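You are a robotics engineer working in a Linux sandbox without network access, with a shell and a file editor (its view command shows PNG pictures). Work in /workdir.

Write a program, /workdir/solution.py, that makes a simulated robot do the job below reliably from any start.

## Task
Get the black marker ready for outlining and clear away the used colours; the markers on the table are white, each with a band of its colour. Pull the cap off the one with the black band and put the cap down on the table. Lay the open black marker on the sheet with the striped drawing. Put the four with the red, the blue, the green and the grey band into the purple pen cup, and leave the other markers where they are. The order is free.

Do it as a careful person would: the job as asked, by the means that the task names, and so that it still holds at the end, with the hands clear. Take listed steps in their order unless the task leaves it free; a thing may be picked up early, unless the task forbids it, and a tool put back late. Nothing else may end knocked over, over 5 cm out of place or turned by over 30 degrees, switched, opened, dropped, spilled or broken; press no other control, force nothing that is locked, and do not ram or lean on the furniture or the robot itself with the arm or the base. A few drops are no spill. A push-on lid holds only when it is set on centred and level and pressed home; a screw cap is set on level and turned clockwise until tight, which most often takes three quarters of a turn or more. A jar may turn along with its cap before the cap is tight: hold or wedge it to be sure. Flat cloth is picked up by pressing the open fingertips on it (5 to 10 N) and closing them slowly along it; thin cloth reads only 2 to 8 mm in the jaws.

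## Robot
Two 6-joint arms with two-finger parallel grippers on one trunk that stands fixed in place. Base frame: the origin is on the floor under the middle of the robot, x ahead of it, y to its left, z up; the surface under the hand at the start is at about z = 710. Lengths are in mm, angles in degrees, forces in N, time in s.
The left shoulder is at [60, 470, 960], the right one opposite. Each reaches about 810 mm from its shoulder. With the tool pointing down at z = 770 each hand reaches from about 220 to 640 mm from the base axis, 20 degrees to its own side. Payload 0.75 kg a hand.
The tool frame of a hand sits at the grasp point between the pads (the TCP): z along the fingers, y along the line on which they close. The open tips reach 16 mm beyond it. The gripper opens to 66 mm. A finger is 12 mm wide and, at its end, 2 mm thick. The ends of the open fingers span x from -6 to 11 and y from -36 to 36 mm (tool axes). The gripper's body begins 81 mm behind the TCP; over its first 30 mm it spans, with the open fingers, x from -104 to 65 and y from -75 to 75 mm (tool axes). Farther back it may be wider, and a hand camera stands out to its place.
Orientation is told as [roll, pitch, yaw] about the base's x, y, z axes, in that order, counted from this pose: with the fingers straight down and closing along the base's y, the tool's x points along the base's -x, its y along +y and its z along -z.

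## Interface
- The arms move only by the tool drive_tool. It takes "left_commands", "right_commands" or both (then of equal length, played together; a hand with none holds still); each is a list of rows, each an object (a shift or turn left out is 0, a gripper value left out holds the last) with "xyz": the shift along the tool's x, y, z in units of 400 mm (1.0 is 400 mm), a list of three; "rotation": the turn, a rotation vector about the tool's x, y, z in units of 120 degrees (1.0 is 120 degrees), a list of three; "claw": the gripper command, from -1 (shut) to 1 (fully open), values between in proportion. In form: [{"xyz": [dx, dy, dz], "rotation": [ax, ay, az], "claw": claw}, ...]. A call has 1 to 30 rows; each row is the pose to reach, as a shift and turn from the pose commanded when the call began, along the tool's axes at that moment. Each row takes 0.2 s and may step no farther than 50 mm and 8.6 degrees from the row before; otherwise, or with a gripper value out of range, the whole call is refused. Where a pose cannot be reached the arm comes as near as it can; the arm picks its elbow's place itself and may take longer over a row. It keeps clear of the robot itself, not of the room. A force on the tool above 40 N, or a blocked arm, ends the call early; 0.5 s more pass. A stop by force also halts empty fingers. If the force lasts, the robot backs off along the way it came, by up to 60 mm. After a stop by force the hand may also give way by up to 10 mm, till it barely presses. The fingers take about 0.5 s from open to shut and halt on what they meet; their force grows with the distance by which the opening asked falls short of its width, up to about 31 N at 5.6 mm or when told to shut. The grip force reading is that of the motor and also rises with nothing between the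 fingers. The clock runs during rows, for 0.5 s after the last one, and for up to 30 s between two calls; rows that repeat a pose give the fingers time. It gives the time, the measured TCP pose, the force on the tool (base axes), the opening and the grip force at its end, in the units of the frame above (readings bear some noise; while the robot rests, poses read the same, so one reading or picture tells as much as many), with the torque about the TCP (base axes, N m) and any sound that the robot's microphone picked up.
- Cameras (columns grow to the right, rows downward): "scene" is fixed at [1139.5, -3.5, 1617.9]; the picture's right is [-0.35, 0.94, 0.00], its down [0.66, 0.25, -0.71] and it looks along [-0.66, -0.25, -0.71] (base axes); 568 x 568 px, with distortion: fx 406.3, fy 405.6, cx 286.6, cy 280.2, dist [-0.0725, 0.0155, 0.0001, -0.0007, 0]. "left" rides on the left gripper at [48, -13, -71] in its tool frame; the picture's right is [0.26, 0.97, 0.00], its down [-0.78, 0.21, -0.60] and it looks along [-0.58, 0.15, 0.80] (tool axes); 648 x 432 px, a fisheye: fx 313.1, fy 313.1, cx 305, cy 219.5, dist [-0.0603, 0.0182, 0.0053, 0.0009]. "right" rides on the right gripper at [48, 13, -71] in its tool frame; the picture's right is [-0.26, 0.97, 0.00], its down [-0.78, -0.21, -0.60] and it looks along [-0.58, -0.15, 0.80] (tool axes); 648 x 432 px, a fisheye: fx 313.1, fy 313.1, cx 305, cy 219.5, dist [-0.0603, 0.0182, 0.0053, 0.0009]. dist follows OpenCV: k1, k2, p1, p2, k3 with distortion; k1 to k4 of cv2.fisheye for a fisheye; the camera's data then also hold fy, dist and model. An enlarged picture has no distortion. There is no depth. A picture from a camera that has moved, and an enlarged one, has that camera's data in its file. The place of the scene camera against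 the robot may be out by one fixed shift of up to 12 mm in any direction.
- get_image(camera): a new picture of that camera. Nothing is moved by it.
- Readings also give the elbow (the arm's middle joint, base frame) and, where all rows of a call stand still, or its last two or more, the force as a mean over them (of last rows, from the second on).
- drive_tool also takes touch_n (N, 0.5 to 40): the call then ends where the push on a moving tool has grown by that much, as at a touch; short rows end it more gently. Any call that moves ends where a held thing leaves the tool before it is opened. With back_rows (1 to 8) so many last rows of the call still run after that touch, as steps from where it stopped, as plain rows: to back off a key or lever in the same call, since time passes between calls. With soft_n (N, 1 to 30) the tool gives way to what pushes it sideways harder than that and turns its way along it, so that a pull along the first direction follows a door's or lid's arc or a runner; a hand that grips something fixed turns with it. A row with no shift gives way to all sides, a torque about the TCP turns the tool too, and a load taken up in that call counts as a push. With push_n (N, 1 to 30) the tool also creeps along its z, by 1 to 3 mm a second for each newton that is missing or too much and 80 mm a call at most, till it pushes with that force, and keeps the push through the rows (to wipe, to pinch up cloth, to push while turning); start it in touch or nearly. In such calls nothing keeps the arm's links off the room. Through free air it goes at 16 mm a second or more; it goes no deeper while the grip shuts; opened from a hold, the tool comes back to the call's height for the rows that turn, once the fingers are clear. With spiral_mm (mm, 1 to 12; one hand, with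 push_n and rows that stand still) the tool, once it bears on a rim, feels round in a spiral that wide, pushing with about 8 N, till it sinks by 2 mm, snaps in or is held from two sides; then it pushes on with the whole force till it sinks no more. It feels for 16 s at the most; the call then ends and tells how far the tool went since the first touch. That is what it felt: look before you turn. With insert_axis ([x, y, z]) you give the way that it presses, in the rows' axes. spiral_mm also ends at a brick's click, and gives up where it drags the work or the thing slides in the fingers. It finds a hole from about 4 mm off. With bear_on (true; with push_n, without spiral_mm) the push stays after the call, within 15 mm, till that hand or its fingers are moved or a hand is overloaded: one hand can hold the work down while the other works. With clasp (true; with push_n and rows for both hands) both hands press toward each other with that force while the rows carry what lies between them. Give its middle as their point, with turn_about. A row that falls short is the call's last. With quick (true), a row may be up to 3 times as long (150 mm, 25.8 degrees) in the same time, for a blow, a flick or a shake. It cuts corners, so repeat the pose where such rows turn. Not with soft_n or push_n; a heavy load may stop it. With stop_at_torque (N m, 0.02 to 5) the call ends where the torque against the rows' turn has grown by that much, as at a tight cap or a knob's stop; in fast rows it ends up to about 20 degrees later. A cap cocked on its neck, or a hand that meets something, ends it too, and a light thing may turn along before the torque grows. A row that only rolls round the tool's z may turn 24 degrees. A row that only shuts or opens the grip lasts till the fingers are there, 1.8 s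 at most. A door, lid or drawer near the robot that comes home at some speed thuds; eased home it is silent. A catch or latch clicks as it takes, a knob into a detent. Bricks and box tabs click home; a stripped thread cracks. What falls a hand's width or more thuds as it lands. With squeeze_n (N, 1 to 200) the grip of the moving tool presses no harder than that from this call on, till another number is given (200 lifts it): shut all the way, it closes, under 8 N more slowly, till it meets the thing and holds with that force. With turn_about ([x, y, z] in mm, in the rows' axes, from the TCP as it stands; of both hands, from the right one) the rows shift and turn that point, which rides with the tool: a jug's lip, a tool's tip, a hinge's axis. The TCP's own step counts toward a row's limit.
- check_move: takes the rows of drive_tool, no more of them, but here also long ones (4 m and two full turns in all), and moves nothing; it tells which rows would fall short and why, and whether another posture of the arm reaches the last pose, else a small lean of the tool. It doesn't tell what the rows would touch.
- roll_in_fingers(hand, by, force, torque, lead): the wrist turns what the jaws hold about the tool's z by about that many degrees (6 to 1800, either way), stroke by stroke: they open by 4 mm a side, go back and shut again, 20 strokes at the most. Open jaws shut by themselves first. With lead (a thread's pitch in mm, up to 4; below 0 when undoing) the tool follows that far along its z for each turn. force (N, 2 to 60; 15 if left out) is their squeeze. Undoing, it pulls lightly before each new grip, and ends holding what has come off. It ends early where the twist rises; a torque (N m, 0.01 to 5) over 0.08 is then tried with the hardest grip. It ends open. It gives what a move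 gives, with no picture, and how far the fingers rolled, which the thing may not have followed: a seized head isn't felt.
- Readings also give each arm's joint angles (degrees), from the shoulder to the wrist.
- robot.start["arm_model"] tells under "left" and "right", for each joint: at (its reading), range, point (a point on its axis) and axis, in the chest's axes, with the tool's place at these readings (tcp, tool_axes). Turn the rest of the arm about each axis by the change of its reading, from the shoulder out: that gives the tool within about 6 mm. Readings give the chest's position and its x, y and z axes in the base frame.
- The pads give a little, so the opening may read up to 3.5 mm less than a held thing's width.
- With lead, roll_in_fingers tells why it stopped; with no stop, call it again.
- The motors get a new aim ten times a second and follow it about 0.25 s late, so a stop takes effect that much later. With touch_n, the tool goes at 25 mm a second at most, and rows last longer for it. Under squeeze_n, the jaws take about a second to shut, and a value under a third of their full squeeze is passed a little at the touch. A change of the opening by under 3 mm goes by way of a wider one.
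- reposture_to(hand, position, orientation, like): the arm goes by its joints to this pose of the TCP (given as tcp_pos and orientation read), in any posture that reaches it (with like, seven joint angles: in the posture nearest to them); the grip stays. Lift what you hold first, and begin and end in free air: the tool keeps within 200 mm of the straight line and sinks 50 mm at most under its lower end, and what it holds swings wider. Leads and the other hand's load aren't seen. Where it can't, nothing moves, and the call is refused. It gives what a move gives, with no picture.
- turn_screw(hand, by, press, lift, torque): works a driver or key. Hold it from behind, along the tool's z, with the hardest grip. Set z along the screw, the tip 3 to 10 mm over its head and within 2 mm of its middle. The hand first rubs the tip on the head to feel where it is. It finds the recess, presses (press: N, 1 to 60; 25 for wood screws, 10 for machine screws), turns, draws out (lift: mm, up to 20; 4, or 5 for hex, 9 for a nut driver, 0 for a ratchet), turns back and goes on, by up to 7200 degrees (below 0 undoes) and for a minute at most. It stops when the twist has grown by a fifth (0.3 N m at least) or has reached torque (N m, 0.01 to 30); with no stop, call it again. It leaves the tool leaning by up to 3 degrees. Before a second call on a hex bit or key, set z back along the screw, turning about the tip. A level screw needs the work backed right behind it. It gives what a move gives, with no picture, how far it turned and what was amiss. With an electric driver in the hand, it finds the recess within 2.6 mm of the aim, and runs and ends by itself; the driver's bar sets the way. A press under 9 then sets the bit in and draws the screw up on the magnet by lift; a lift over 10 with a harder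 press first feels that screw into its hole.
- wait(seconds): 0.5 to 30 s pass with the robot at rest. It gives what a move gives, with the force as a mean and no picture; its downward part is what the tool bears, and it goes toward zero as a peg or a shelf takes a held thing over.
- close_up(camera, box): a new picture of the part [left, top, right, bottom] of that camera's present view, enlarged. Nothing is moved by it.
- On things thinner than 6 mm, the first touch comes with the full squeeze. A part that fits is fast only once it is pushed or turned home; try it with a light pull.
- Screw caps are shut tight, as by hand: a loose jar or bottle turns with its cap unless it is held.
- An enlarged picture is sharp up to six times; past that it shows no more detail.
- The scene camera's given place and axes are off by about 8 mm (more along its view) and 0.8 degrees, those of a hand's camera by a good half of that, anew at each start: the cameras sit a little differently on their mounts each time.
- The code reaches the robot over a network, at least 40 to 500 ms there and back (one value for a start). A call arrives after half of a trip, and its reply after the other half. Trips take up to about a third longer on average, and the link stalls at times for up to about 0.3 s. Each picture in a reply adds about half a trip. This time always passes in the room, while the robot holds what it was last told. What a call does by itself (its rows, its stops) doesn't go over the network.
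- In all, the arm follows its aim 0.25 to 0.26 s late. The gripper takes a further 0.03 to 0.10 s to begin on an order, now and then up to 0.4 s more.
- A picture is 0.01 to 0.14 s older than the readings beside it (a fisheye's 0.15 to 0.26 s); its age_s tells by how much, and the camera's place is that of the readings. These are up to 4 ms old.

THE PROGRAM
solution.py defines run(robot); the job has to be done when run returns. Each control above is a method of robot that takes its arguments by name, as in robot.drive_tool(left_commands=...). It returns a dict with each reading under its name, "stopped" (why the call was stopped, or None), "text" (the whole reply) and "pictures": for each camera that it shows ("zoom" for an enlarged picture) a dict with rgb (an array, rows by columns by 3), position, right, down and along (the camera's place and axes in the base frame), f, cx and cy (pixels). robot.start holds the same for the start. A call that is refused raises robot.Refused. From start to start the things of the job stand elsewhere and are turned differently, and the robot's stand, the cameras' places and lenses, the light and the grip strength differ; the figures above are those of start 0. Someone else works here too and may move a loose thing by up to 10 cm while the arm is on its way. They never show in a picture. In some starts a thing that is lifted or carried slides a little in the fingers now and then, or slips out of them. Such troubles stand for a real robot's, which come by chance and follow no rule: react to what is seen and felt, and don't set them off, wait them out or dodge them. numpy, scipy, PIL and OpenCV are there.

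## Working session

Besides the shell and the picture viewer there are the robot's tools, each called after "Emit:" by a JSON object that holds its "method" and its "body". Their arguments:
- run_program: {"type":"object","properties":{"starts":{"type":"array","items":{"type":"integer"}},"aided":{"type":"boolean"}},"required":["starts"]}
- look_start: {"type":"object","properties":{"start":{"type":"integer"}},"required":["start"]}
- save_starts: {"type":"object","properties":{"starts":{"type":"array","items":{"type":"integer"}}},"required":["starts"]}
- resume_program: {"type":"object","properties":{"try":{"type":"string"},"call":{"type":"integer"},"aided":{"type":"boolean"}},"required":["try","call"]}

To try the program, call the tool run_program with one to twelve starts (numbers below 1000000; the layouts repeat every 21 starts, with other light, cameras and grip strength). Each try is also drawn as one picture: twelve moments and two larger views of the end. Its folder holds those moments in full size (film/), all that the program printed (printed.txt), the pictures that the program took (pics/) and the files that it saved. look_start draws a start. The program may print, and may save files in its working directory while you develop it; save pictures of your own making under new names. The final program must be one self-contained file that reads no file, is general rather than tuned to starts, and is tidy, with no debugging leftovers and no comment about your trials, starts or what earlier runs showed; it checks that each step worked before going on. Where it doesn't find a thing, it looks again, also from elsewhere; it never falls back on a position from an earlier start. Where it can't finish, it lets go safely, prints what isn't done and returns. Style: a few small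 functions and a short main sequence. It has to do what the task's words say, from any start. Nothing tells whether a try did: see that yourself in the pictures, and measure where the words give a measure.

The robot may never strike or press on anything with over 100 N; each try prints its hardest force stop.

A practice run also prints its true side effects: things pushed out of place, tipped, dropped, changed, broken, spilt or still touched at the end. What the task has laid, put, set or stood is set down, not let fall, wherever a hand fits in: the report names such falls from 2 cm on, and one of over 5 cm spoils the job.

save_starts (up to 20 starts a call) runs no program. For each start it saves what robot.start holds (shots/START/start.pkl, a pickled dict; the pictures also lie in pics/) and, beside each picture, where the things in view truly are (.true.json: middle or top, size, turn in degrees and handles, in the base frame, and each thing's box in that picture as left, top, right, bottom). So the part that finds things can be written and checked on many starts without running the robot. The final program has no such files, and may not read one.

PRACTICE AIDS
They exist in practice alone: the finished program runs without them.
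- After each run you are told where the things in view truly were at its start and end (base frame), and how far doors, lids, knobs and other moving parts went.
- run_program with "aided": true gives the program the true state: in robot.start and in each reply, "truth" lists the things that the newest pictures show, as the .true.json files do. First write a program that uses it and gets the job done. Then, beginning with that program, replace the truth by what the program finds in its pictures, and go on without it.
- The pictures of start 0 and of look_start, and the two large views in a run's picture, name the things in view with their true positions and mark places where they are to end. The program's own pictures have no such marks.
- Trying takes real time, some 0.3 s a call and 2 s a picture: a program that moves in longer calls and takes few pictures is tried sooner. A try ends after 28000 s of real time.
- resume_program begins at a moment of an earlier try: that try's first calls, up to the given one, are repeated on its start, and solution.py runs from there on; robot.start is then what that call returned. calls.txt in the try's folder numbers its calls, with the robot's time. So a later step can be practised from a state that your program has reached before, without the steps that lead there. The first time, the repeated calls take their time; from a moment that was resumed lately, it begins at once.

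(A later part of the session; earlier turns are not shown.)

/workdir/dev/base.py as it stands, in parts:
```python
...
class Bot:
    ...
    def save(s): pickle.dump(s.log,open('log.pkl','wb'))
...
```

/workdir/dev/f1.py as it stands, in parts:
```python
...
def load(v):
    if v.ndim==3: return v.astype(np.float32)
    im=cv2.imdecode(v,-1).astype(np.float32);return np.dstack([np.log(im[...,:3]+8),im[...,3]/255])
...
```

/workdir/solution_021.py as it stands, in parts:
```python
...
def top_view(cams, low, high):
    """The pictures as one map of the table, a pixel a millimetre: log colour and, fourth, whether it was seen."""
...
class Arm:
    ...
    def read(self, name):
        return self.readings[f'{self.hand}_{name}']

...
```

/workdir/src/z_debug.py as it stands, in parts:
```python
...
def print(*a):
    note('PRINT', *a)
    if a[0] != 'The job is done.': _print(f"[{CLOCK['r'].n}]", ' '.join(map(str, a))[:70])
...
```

View /workdir/runs/021_start111/film.png

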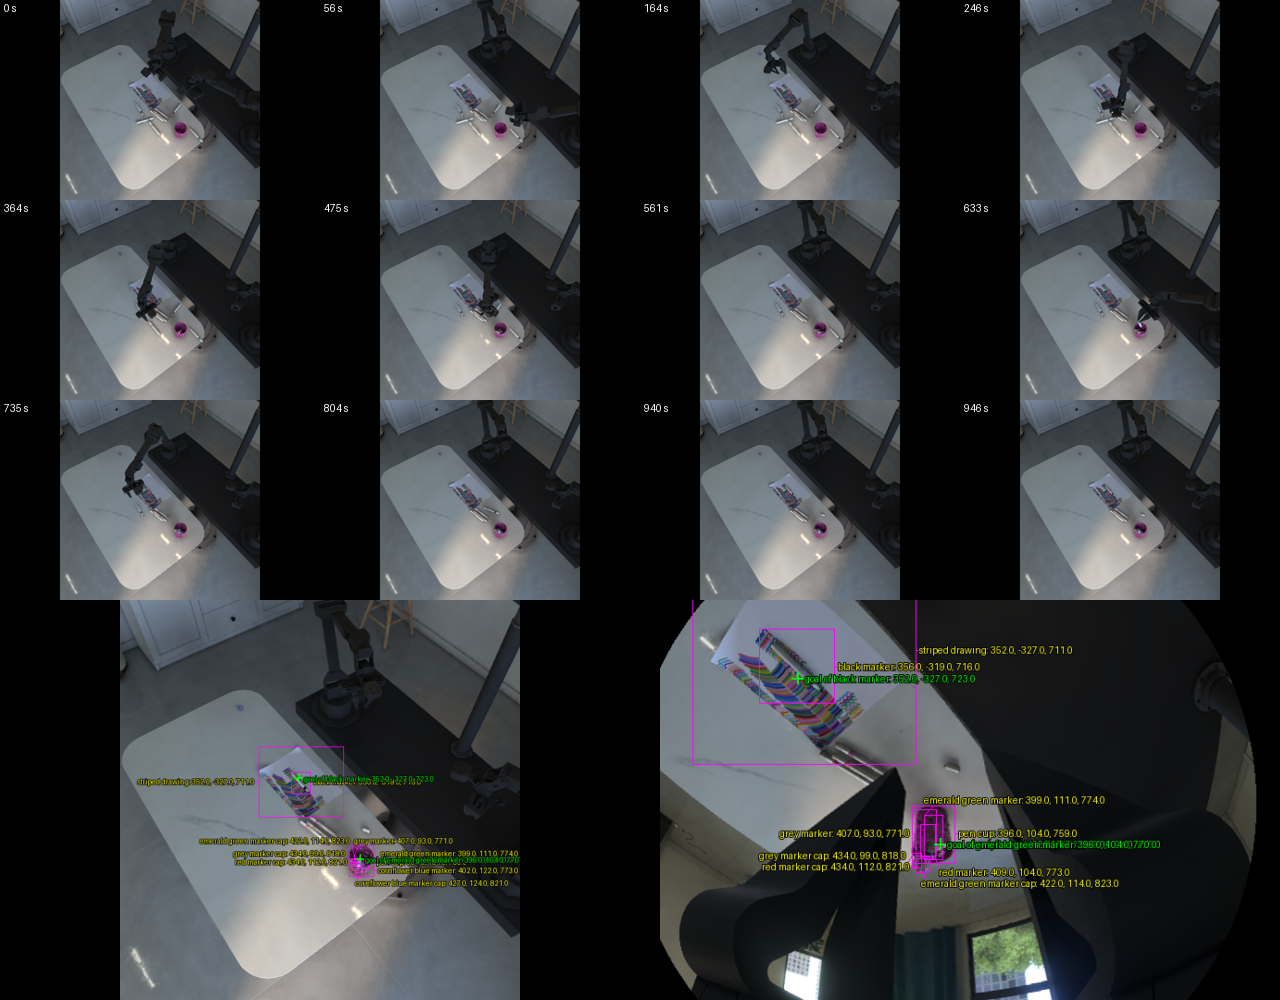

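View /workdir/runs/021_start117/film.png

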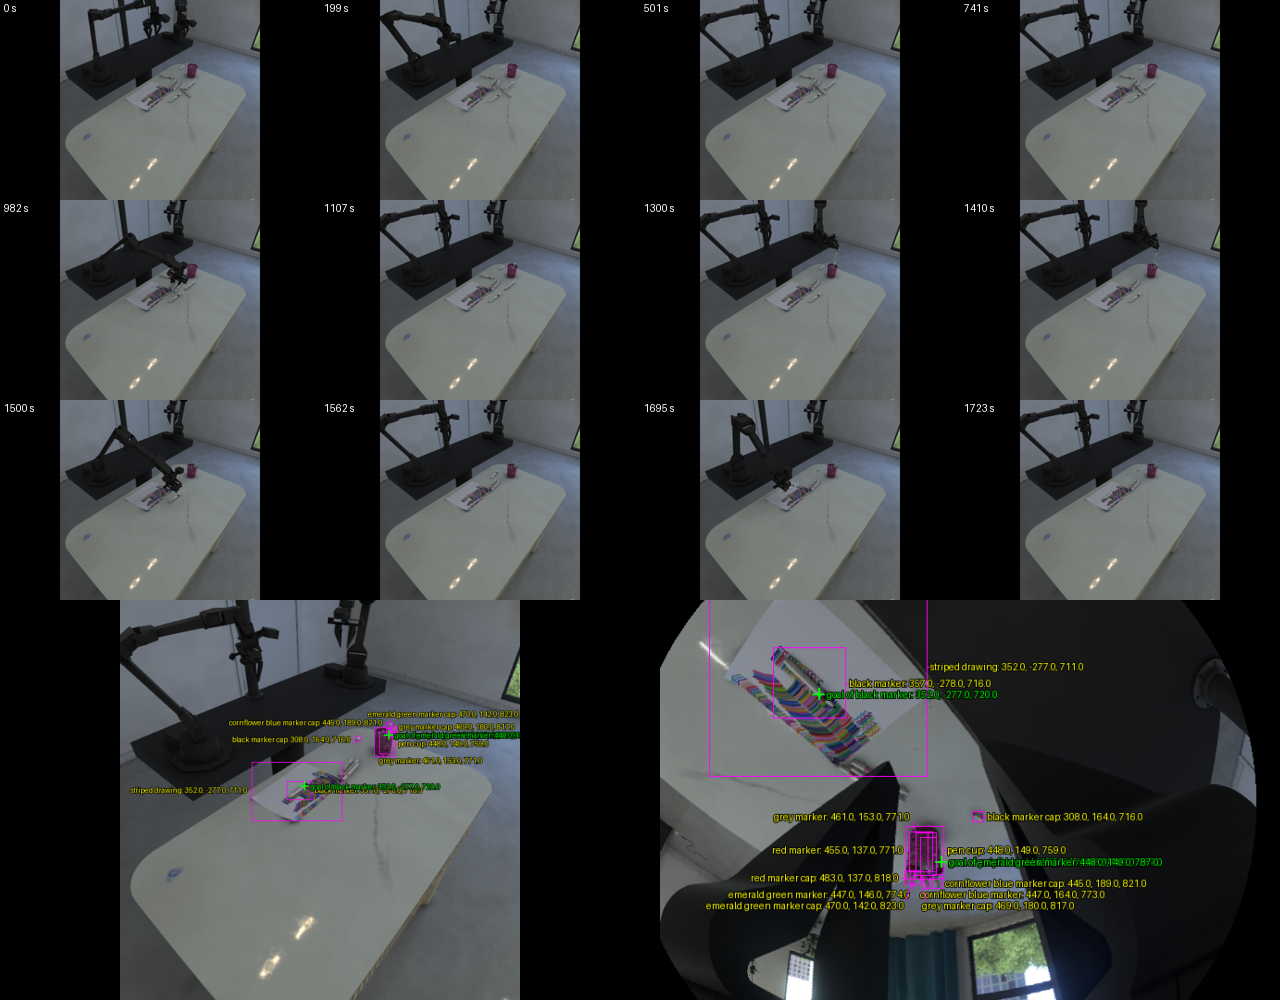

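```bash
cd /workdir; cat runs/021_start117/printed.txt; echo; head -30 runs/021_start117/calls.txt | cut -c1-250; wc -l runs/021_start*/calls.txt; ls runs/021_start117/pics | wc -l; ls runs/021_start117/pics | head -30; cat notes.sh; ls dev
```

```text
the marker slipped out of the left hand
the right fingers did not come down on the table
the right fingers did not come down on the table
the right fingers did not come down on the table
the right fingers did not come down on the table
The job is done.

1 4.7 s drive_tool
2 6.6 s drive_tool
3 7.6 s drive_tool
4 12.3 s drive_tool
5 14.3 s drive_tool
6 15.2 s drive_tool
7 15.5 s get_image
8 15.9 s close_up
9 16.3 s close_up
10 16.6 s close_up
11 17.0 s close_up
12 17.4 s close_up
13 17.8 s close_up
14 18.1 s close_up
15 18.5 s close_up
16 25.6 s drive_tool
17 30.4 s drive_tool
18 32.4 s drive_tool
19 33.3 s drive_tool
20 34.9 s wait
21 35.1 s close_up
22 40.8 s drive_tool
23 43.1 s drive_tool
24 44.1 s drive_tool
25 45.6 s wait
26 45.9 s close_up
27 51.1 s drive_tool
28 52.0 s drive_tool
29 53.6 s wait
30 53.8 s close_up
   650 runs/021_start111/calls.txt
   698 runs/021_start112/calls.txt
   702 runs/021_start113/calls.txt
   980 runs/021_start114/calls.txt
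   733 runs/021_start115/calls.txt
   676 runs/021_start116/calls.txt
  1104 runs/021_start117/calls.txt
   674 runs/021_start118/calls.txt
   706 runs/021_start119/calls.txt
   670 runs/021_start120/calls.txt
   668 runs/021_start127/calls.txt
   704 runs/021_start129/calls.txt
  8965 total
680
000_left.json
000_left.png
000_right.json
000_right.png
000_scene.json
000_scene.png
009_scene.json
009_scene.png
010_zoom.json
010_zoom.png
011_zoom.json
011_zoom.png
012_zoom.json
012_zoom.png
013_zoom.json
013_zoom.png
014_zoom.json
014_zoom.png
015_zoom.json
015_zoom.png
016_zoom.json
016_zoom.png
017_zoom.json
017_zoom.png
025_zoom.json
025_zoom.png
031_zoom.json
031_zoom.png
037_zoom.json
037_zoom.png
#!/bin/bash
# usage: notes.sh run [width]
grep -v " world " runs/$1/notes.txt | sed -E 's/Grasp\(hand=.(.)[a-z]*., place=([-0-9.]*), tilt=([0-9]*), roll=([-0-9]*), opening=([0-9]*), cost=\(?([0-9]*\.?[0-9]?)[0-9]*\)?\)/\1\2\/t\3\/r\4\/o\5\/c\6/g; s/([0-9]\.[0-9]{2})[0-9]+/\1/g; s/  +/ /g' | cut -c1-${2:-230}
a1.py
a2.py
a3.py
a4.py
a5.py
a6.py
a7.py
a8.py
a9.py
b1.py
b2.py
base.py
c1.py
c10.py
c2.py
c3.py
c4.py
c5.py
c6.py
c7.py
c8.py
c9.py
d1.py
d2.py
det.py
det2.py
det3.py
e1.py
e2.py
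e3.py
e4.py
ends.py
f1.py
f2.py
g1.py
g2.py
g3.py
h1.py
h2.py
h3.py
h4.py
k1.py
k2.py
q.py
views.py
```

```bash
cd /workdir; cat build.sh; cat clean.py | head -60; python3 - <<'E'
import re
L=[l.split() for l in open('runs/021_start117/calls.txt')]
prev=None;n=0;t0=0;k0=0
out=[]
for l in L:
    name=l[3]
    if name!=prev:
        if prev: out.append(f'{k0}:{prev[:5]}x{n}@{t0}')
        prev=name;n=0;t0=l[1];k0=l[0]
    n+=1
print(' '.join(out))
E
```

```text
#!/bin/bash
# usage: build.sh [snaps|plain]
cd /workdir/src
cat a_geom.py b_see.py c_plan.py d_act.py e_job.py z_debug.py > ../solution.py
if [ "$1" = snaps ]; then echo "SNAPS = True" >> ../solution.py; else echo "SNAPS = False" >> ../solution.py; fi
python3 -c "import ast;ast.parse(open('../solution.py').read())"
import re, ast
text = ''.join(open(f'src/{n}.py').read() for n in ('a_geom', 'b_see', 'c_plan', 'd_act', 'e_job'))
lines = [l for l in text.split('\n') if not re.match(r'\s*(note|snap)\(', l) and not l.endswith('# note') and 'FEAT' not in l]
text = '\n'.join(lines).rstrip() + '\n'
text = re.sub(r'\n+(?=# -{10})', '\n\n\n', text)
text = re.sub(r'\n{4,}', '\n\n\n', text)
tree = ast.parse(text)
open('solution.py', 'w').write(text)
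names = [n.id for n in ast.walk(tree) if isinstance(n, ast.Name) and isinstance(n.ctx, ast.Load)] + [n.attr for n in ast.walk(tree) if isinstance(n, ast.Attribute)]
defined = [n.name for n in ast.walk(tree) if isinstance(n, (ast.FunctionDef, ast.ClassDef))] + [a.asname or a.name for n in ast.walk(tree) if isinstance(n, (ast.Import, ast.ImportFrom)) for a in n.names] + [n.id for n in ast.walk(tree) if isinstance(n, ast.Name) and isinstance(n.ctx, ast.Store)]
print('unused', sorted(set(defined) - set(names)))
import builtins
args = [a.arg for n in ast.walk(tree) if isinstance(n, ast.arguments) for a in n.args]
print('undefined', sorted({n.id for n in ast.walk(tree) if isinstance(n, ast.Name)} - set(defined) - set(args) - set(dir(builtins))))
print('long', [(i + 1, len(l)) for i, l in enumerate(text.split('\n')) if len(l) > 120], len(text.split('\n')))
1:drivex6@4.7 7:get_ix1@15.5 8:closex8@15.9 16:drivex4@25.6 20:waitx1@34.9 21:closex1@35.1 22:drivex3@40.8 25:waitx1@45.6 26:closex1@45.9 27:drivex2@51.1 29:waitx1@53.6 30:closex1@53.8 31:drivex3@59.2 34:waitx1@63.5 35:closex1@63.7 36:drivex5@69.4 41:waitx1@75.4 42:closex1@75.7 43:drivex3@81.4 46:waitx1@85.2 47:closex1@85.5 48:drivex4@90.8 52:waitx1@95.4 53:closex1@95.7 54:drivex8@101.4 62:waitx1@123.8 63:closex1@124.0 64:drivex3@129.7 67:waitx1@134.8 68:closex1@135.0 69:drivex3@140.6 72:waitx1@144.7 73:closex1@144.9 74:drivex3@150.6 77:waitx1@156.1 78:closex1@156.3 79:drivex3@162.0 82:waitx1@168.5 83:closex1@168.7 84:drivex4@174.1 88:waitx1@182.6 89:closex1@182.8 90:drivex3@188.3 93:waitx1@193.6 94:closex1@193.8 95:drivex4@199.3 99:get_ix1@206.9 100:closex8@207.3 108:get_ix1@214.8 109:closex8@215.2 117:get_ix1@220.9 118:closex1@221.4 119:drivex5@230.0 124:waitx1@242.2 125:get_ix1@242.4 126:drivex3@246.0 129:get_ix1@250.3 130:closex1@250.8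 131:drivex40@252.0 171:get_ix1@301.7 172:closex8@302.1 180:get_ix1@307.4 181:closex1@307.9 182:drivex5@330.7 187:waitx1@343.4 188:get_ix1@343.6 189:drivex4@348.0 193:waitx1@352.4 194:get_ix1@352.6 195:drivex5@358.1 200:waitx1@364.0 201:get_ix1@364.2 202:drivex3@370.3 205:get_ix1@375.6 206:closex8@376.0 214:get_ix1@381.1 215:closex1@381.6 216:drivex5@388.4 221:get_ix1@400.3 222:closex1@400.8 223:drivex18@401.9 241:get_ix1@426.4 242:closex8@426.8 250:get_ix1@432.1 251:closex1@432.6 252:drivex7@452.6 259:waitx1@467.0 260:get_ix1@467.2 261:drivex3@471.3 264:waitx1@474.9 265:get_ix1@475.1 266:drivex2@480.5 268:waitx1@483.4 269:get_ix1@483.6 270:drivex3@489.6 273:get_ix1@495.0 274:closex8@495.3 282:get_ix1@500.6 283:closex1@501.1 284:drivex4@508.3 288:get_ix1@519.5 289:closex1@520.0 290:drivex13@521.1 303:get_ix1@540.8 304:closex8@541.2 312:get_ix1@546.9 313:closex1@547.4 314:drivex5@570.7 319:waitx1@583.1 320:get_ix1@583.4 321:drivex4@588.3 325:waitx1@592.7 326:get_ix1@592.9 327:drivex2@598.5 329:waitx1@601.4 330:get_ix1@601.7 331:drivex3@607.8 334:get_ix1@613.2 335:closex8@613.6 343:get_ix1@619.0 344:closex1@619.5 345:drivex5@628.6 350:get_ix1@640.5 351:closex1@640.9 352:drivex15@642.1 367:get_ix1@663.9 368:closex8@664.3 376:get_ix1@670.2 377:closex1@670.6 378:drivex5@698.2 383:waitx1@710.7 384:get_ix1@711.0 385:drivex4@715.5 389:waitx1@720.1 390:get_ix1@720.4 391:drivex2@725.9 393:waitx1@728.8 394:get_ix1@729.1 395:drivex3@735.5 398:get_ix1@740.9 399:closex8@741.3 407:get_ix1@746.6 408:closex1@747.1 409:drivex5@754.7 414:get_ix1@766.9 415:closex1@767.3 416:drivex15@768.5 431:get_ix1@790.0 432:closex8@790.4 440:get_ix1@795.7 441:closex1@796.1 442:drivex5@816.5 447:waitx1@828.9 448:get_ix1@829.2 449:drivex2@833.1 451:waitx1@835.7 452:get_ix1@835.9 453:drivex3@841.5 456:waitx1@845.4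 457:get_ix1@845.6 458:drivex3@851.8 461:get_ix1@857.2 462:closex8@857.5 470:get_ix1@862.6 471:closex1@863.1 472:drivex5@870.4 477:get_ix1@882.3 478:closex1@882.8 479:drivex22@883.9 501:get_ix1@913.7 502:closex1@914.1 503:drivex24@915.4 527:get_ix1@946.9 528:closex8@947.3 536:get_ix1@953.1 537:closex1@953.5 538:drivex5@961.8 543:waitx1@974.4 544:get_ix1@974.6 545:drivex3@978.2 548:get_ix1@982.2 549:closex1@982.6 550:drivex50@983.8 600:get_ix1@1042.1 601:closex1@1042.5 602:drivex35@1043.8 637:get_ix1@1088.4 638:closex8@1088.8 646:get_ix1@1094.2 647:closex1@1094.7 648:get_ix1@1101.0 649:closex8@1101.4 657:get_ix1@1107.0 658:closex1@1107.5 659:drivex5@1115.2 664:waitx1@1128.1 665:get_ix1@1128.3 666:drivex4@1132.1 670:get_ix1@1136.8 671:closex1@1137.3 672:drivex29@1138.6 701:get_ix1@1175.6 702:closex1@1176.0 703:drivex31@1177.2 734:get_ix1@1218.1 735:closex8@1218.5 743:get_ix1@1223.7 744:closex1@1224.2 745:get_ix1@1231.1 746:closex8@1231.5 754:get_ix1@1237.1 755:closex1@1237.5 756:drivex8@1246.2 764:waitx1@1262.8 765:get_ix1@1263.1 766:drivex4@1266.1 770:get_ix1@1270.4 771:closex1@1270.9 772:drivex20@1272.1 792:get_ix1@1300.4 793:closex1@1300.9 794:drivex32@1302.1 826:get_ix1@1339.8 827:closex8@1340.2 835:get_ix1@1345.6 836:closex1@1346.0 837:get_ix1@1351.8 838:closex8@1352.2 846:get_ix1@1357.4 847:closex1@1357.9 848:drivex4@1365.0 852:waitx1@1376.0 853:get_ix1@1376.2 854:drivex4@1379.4 858:get_ix1@1383.7 859:closex1@1384.2 860:drivex19@1385.5 879:get_ix1@1410.1 880:closex1@1410.6 881:drivex33@1411.8 914:get_ix1@1450.9 915:closex8@1451.3 923:get_ix1@1456.8 924:closex1@1457.3 925:get_ix1@1462.8 926:closex8@1463.2 934:get_ix1@1468.8 935:closex1@1469.3 936:drivex5@1480.8 941:waitx1@1493.2 942:get_ix1@1493.4 943:drivex3@1496.5 946:get_ix1@1499.8 947:closex1@1500.3 948:drivex23@1501.5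 971:get_ix1@1527.6 972:closex1@1528.1 973:drivex21@1529.2 994:get_ix1@1556.5 995:closex8@1556.8 1003:get_ix1@1562.4 1004:closex1@1562.8 1005:drivex5@1570.8 1010:waitx1@1580.8 1011:get_ix1@1581.1 1012:drivex10@1587.2 1022:waitx1@1604.7 1023:get_ix1@1605.0 1024:drivex4@1608.7 1028:get_ix1@1614.2 1029:closex1@1614.7 1030:drivex20@1615.9 1050:get_ix1@1645.3 1051:closex1@1645.8 1052:drivex28@1647.0 1080:get_ix1@1695.0 1081:closex1@1695.4 1082:drivex12@1696.6 1094:get_ix1@1716.0 1095:closex8@1716.4 1103:get_ix1@1721.9
```

```bash
cd /workdir; ls runs/021_start117/pics | grep png | tr '\n' ' ' | cut -c1-3500; echo; cat mont.py; cat dev/q.py | head -40; cat src/z_debug.py
```

```text
000_left.png 000_right.png 000_scene.png 009_scene.png 010_zoom.png 011_zoom.png 012_zoom.png 013_zoom.png 014_zoom.png 015_zoom.png 016_zoom.png 017_zoom.png 025_zoom.png 031_zoom.png 037_zoom.png 043_zoom.png 052_zoom.png 058_zoom.png 065_zoom.png 079_zoom.png 085_zoom.png 091_zoom.png 097_zoom.png 1010_scene.png 1011_zoom.png 1033_scene.png 1034_zoom.png 1035_zoom.png 1036_zoom.png 1037_zoom.png 1038_zoom.png 1039_zoom.png 103_zoom.png 1040_zoom.png 1041_zoom.png 1042_scene.png 1043_zoom.png 1050_left.png 1062_right.png 1067_scene.png 1068_zoom.png 1089_scene.png 1090_zoom.png 110_zoom.png 1119_scene.png 1120_zoom.png 1133_scene.png 1134_zoom.png 1135_zoom.png 1136_zoom.png 1137_zoom.png 1138_zoom.png 1139_zoom.png 1140_zoom.png 1141_zoom.png 1142_scene.png 1143_zoom.png 116_zoom.png 122_scene.png 123_zoom.png 124_zoom.png 125_zoom.png 126_zoom.png 127_zoom.png 128_zoom.png 129_zoom.png 130_zoom.png 131_scene.png 132_zoom.png 133_zoom.png 134_zoom.png 135_zoom.png 136_zoom.png 137_zoom.png 138_zoom.png 139_zoom.png 140_scene.png 141_zoom.png 149_left.png 154_scene.png 155_zoom.png 199_scene.png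 200_zoom.png 201_zoom.png 202_zoom.png 203_zoom.png 204_zoom.png 205_zoom.png 206_zoom.png 207_zoom.png 208_scene.png 209_zoom.png 217_right.png 224_right.png 231_right.png 236_scene.png 237_zoom.png 238_zoom.png 239_zoom.png 240_zoom.png 241_zoom.png 242_zoom.png 243_zoom.png 244_zoom.png 245_scene.png 246_zoom.png 252_scene.png 253_zoom.png 273_scene.png 274_zoom.png 275_zoom.png 276_zoom.png 277_zoom.png 278_zoom.png 279_zoom.png 280_zoom.png 281_zoom.png 282_scene.png 283_zoom.png 293_right.png 298_right.png 303_right.png 307_scene.png 308_zoom.png 309_zoom.png 310_zoom.png 311_zoom.png 312_zoom.png 313_zoom.png 314_zoom.png 315_zoom.png 316_scene.png 317_zoom.png 322_scene.png 323_zoom.png 337_scene.png 338_zoom.png 339_zoom.png 340_zoom.png 341_zoom.png 342_zoom.png 343_zoom.png 344_zoom.png 345_zoom.png 346_scene.png 347_zoom.png 355_right.png 361_right.png 365_right.png 370_scene.png 371_zoom.png 372_zoom.png 373_zoom.png 374_zoom.png 375_zoom.png 376_zoom.png 377_zoom.png 378_zoom.png 379_scene.png 380_zoom.png 386_scene.png 387_zoom.png 403_scene.png 404_zoom.png 405_zoom.png 406_zoom.png 407_zoom.png 408_zoom.png 409_zoom.png 410_zoom.png 411_zoom.png 412_scene.png 413_zoom.png 421_right.png 427_right.png 431_right.png 435_scene.png 436_zoom.png 437_zoom.png 438_zoom.png 439_zoom.png 440_zoom.png 441_zoom.png 442_zoom.png 443_zoom.png 444_scene.png 445_zoom.png 451_scene.png 452_zoom.png 468_scene.png 469_zoom.png 470_zoom.png 471_zoom.png 472_zoom.png 473_zoom.png 474_zoom.png 475_zoom.png 476_zoom.png 477_scene.png 478_zoom.png 485_right.png 489_right.png 495_right.png 499_scene.png 500_zoom.png 501_zoom.png 502_zoom.png 503_zoom.png 504_zoom.png 505_zoom.png 506_zoom.png 507_zoom.png 508_scene.png 509_zoom.png 515_scene.png 516_zoom.png 539_scene.png 540_zoom.png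 565_scene.png 566_zoom.png 567_zoom.png 568_zoom.png 569_zoom.png 570_zoom.png 571_zoom.png 572_zoom.png 573_zoom.png 574_scene.png 575_zoom.png 582_right.png 586_scene.png 587_zoom.png 639_scene.png 640_zoom.png 676_scene.png 677_zoom.png 678_zoom.png 679_zoom.png 680_zoom.png 681_zoom.png 682_zoom.png 683_zoom.png 684_zoom.png 685_scene.png 686_zoom.png 687_scene.png 688_zoom.png 689_zoom.png 690_zoom.png 691_zoom.png 692_zoom.png 693_zoom.png 694_zoom.png 695_zoom.png 696_scene.png 697_zoom.png 704_right.png 709_scene.png 710_zoom.png 740_scene.png 741_zoom.png 773_sc

import sys
from PIL import Image, ImageDraw
def mont(files,out,cols=3,scale=1.0):
    ims=[Image.open(f).convert('RGB') for f in files]
    ims=[i.resize((int(i.width*scale),int(i.height*scale)),Image.LANCZOS) for i in ims]
    w=max(i.width for i in ims);h=max(i.height for i in ims)
    cols=min(cols,len(ims))
    W=Image.new('RGB',(w*cols,h*((len(ims)+cols-1)//cols)))
    d=ImageDraw.Draw(W)
    for j,i in enumerate(ims):
        W.paste(i,(w*(j%cols),h*(j//cols))); d.text((w*(j%cols)+3,h*(j//cols)+3),files[j].split('/')[-1],fill=(255,255,0))
    W.save(out)
if __name__=='__main__':
    mont(sys.argv[4:],sys.argv[1],int(sys.argv[2]),float(sys.argv[3]))
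from e1 import *
for s,D in DS.items():
    for hand,tilt,roll,op,rec in D['touch']:
        print(s,hand,joints(hand,rec[0][2]),np.abs(np.array([r[1] for r in rec[:3]])).max(0))


# ---- debug only
import pickle, traceback
np.set_printoptions(suppress=True, precision=1, linewidth=200)
LOG, VIEWS, CLOCK = [], [], {}
def note(*a):
    LOG.append(f"[{CLOCK['r'].n} {CLOCK['r'].t:.0f}s] " + ' '.join(str(x) for x in a).replace('array', '').replace('np.float64', ''))
def snap(arm, name):
    if SNAPS:
        c = arm.picture(); s = CLOCK['r'].get_image(camera='scene')['pictures']['scene']
        u, v = np.clip(project(s, arm.pose()[:3, 3] - [0, 0, 30]), 50, 517).astype(int)
        z = CLOCK['r'].close_up(camera='scene', box=[int(u - 50), int(v - 50), int(u + 50), int(v + 50)])['pictures']['zoom']
        cv2.imwrite(f"snap_{CLOCK['r'].n:03d}_{name}.jpg", np.hstack([c['rgb'], cv2.resize(z['rgb'], (432, 432))])[..., ::-1])
class Spy:
    def __init__(s, r): s.r, s.start, s.Refused, s.n, s.t = r, r.start, r.Refused, 0, 0
    def __getattr__(s, k):
        def f(**kw):
            s.n += 1; r = getattr(s.r, k)(**kw); s.t = r.get('time_s', s.t)
            if r.get('stopped'):
                h = 'left' if 'left' in r['stopped'] else 'right'; note('STOPPED', r['stopped'][:90], r[h + '_tcp_pos'], r[h + '_force'], r[h + '_joint angles'])
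            for key in r:
                if 'sound' in key or 'hear' in key: note('SOUND', key, r[key])
            return r
        return f
_find, _run, _print = find_markers, run, print
def find_markers(view, low, eye, uncapped):
    out = _find(view, low, eye, uncapped)
    VIEWS.append((CLOCK['r'].n, cv2.imencode('.png', np.uint8(np.clip(np.dstack([np.exp(view[..., :3]) - 7.5, view[..., 3] * 255]), 0, 255)))[1], low, eye, [(m.colour, m.band, m.way) for m in out], uncapped))
    return out
def print(*a):
    note('PRINT', *a)
    if a[0] != 'The job is done.': _print(f"[{CLOCK['r'].n}]", ' '.join(map(str, a))[:70])
_fit = fit_errors
DUMP = {}
def fit_errors(sights, eye):
    DUMP['sights'], DUMP['eye'] = sights, eye
    return _fit(sights, eye)
def run(robot):
    CLOCK['r'] = Spy(robot)
    try: _run(CLOCK['r'])
    except Exception: note(traceback.format_exc()); _print('CRASH', traceback.format_exc()[-200:])
    open('notes.txt', 'w').write('\n'.join(LOG) + '\n'); pickle.dump(VIEWS, open('views.pkl', 'wb')); pickle.dump(DUMP, open('dump.pkl', 'wb'))
```

```bash
cd /workdir; cat > dev/m1.py <<'E'
import sys, json, numpy as np, cv2
sys.path.insert(0,'/workdir')
import solution_021 as S
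from PIL import Image
def cam(run,name):
    j=json.load(open(f'runs/{run}/pics/{name}.json'))
    c={k:(np.array(v) if isinstance(v,list) else v) for k,v in j.items()}
    c['rgb']=np.array(Image.open(f'runs/{run}/pics/{name}.png').convert('RGB'))
    return c
def table(run,n):
    parts=[cam(run,f'{i:03d}_zoom') for i in range(n,n+8)]
    return S.top_view(parts,*S.AREA)
def show(v):
    return np.uint8(np.clip((np.exp(v[...,:3])-8)*1.4,0,255))
if __name__=='__main__':
    run=sys.argv[1]
    print(open(f'runs/{run}/pics/132_zoom.json').read()[:600]) if 0 else 0
    ims=[]
    for n in map(int,sys.argv[2:]):
        v=table(run,n)
        im=np.ascontiguousarray(show(v)[380:860,40:480])
        cv2.putText(im,str(n),(5,15),0,.5,(255,255,0))
        ims.append(im)
    while len(ims)%3: ims.append(ims[0]*0)
    Image.fromarray(np.vstack([np.hstack(ims[i:i+3]) for i in range(0,len(ims),3)])).save('pics/m1.png')
E
python3 dev/m1.py 021_start117 132 200 274 338 469 566; python3 mont.py pics/m2.png 3 0.7 runs/021_start117/pics/{149_left,217_right,224_right,231_right,293_right,298_right,303_right,485_right,582_right}.png
```

```text
(no output)
```

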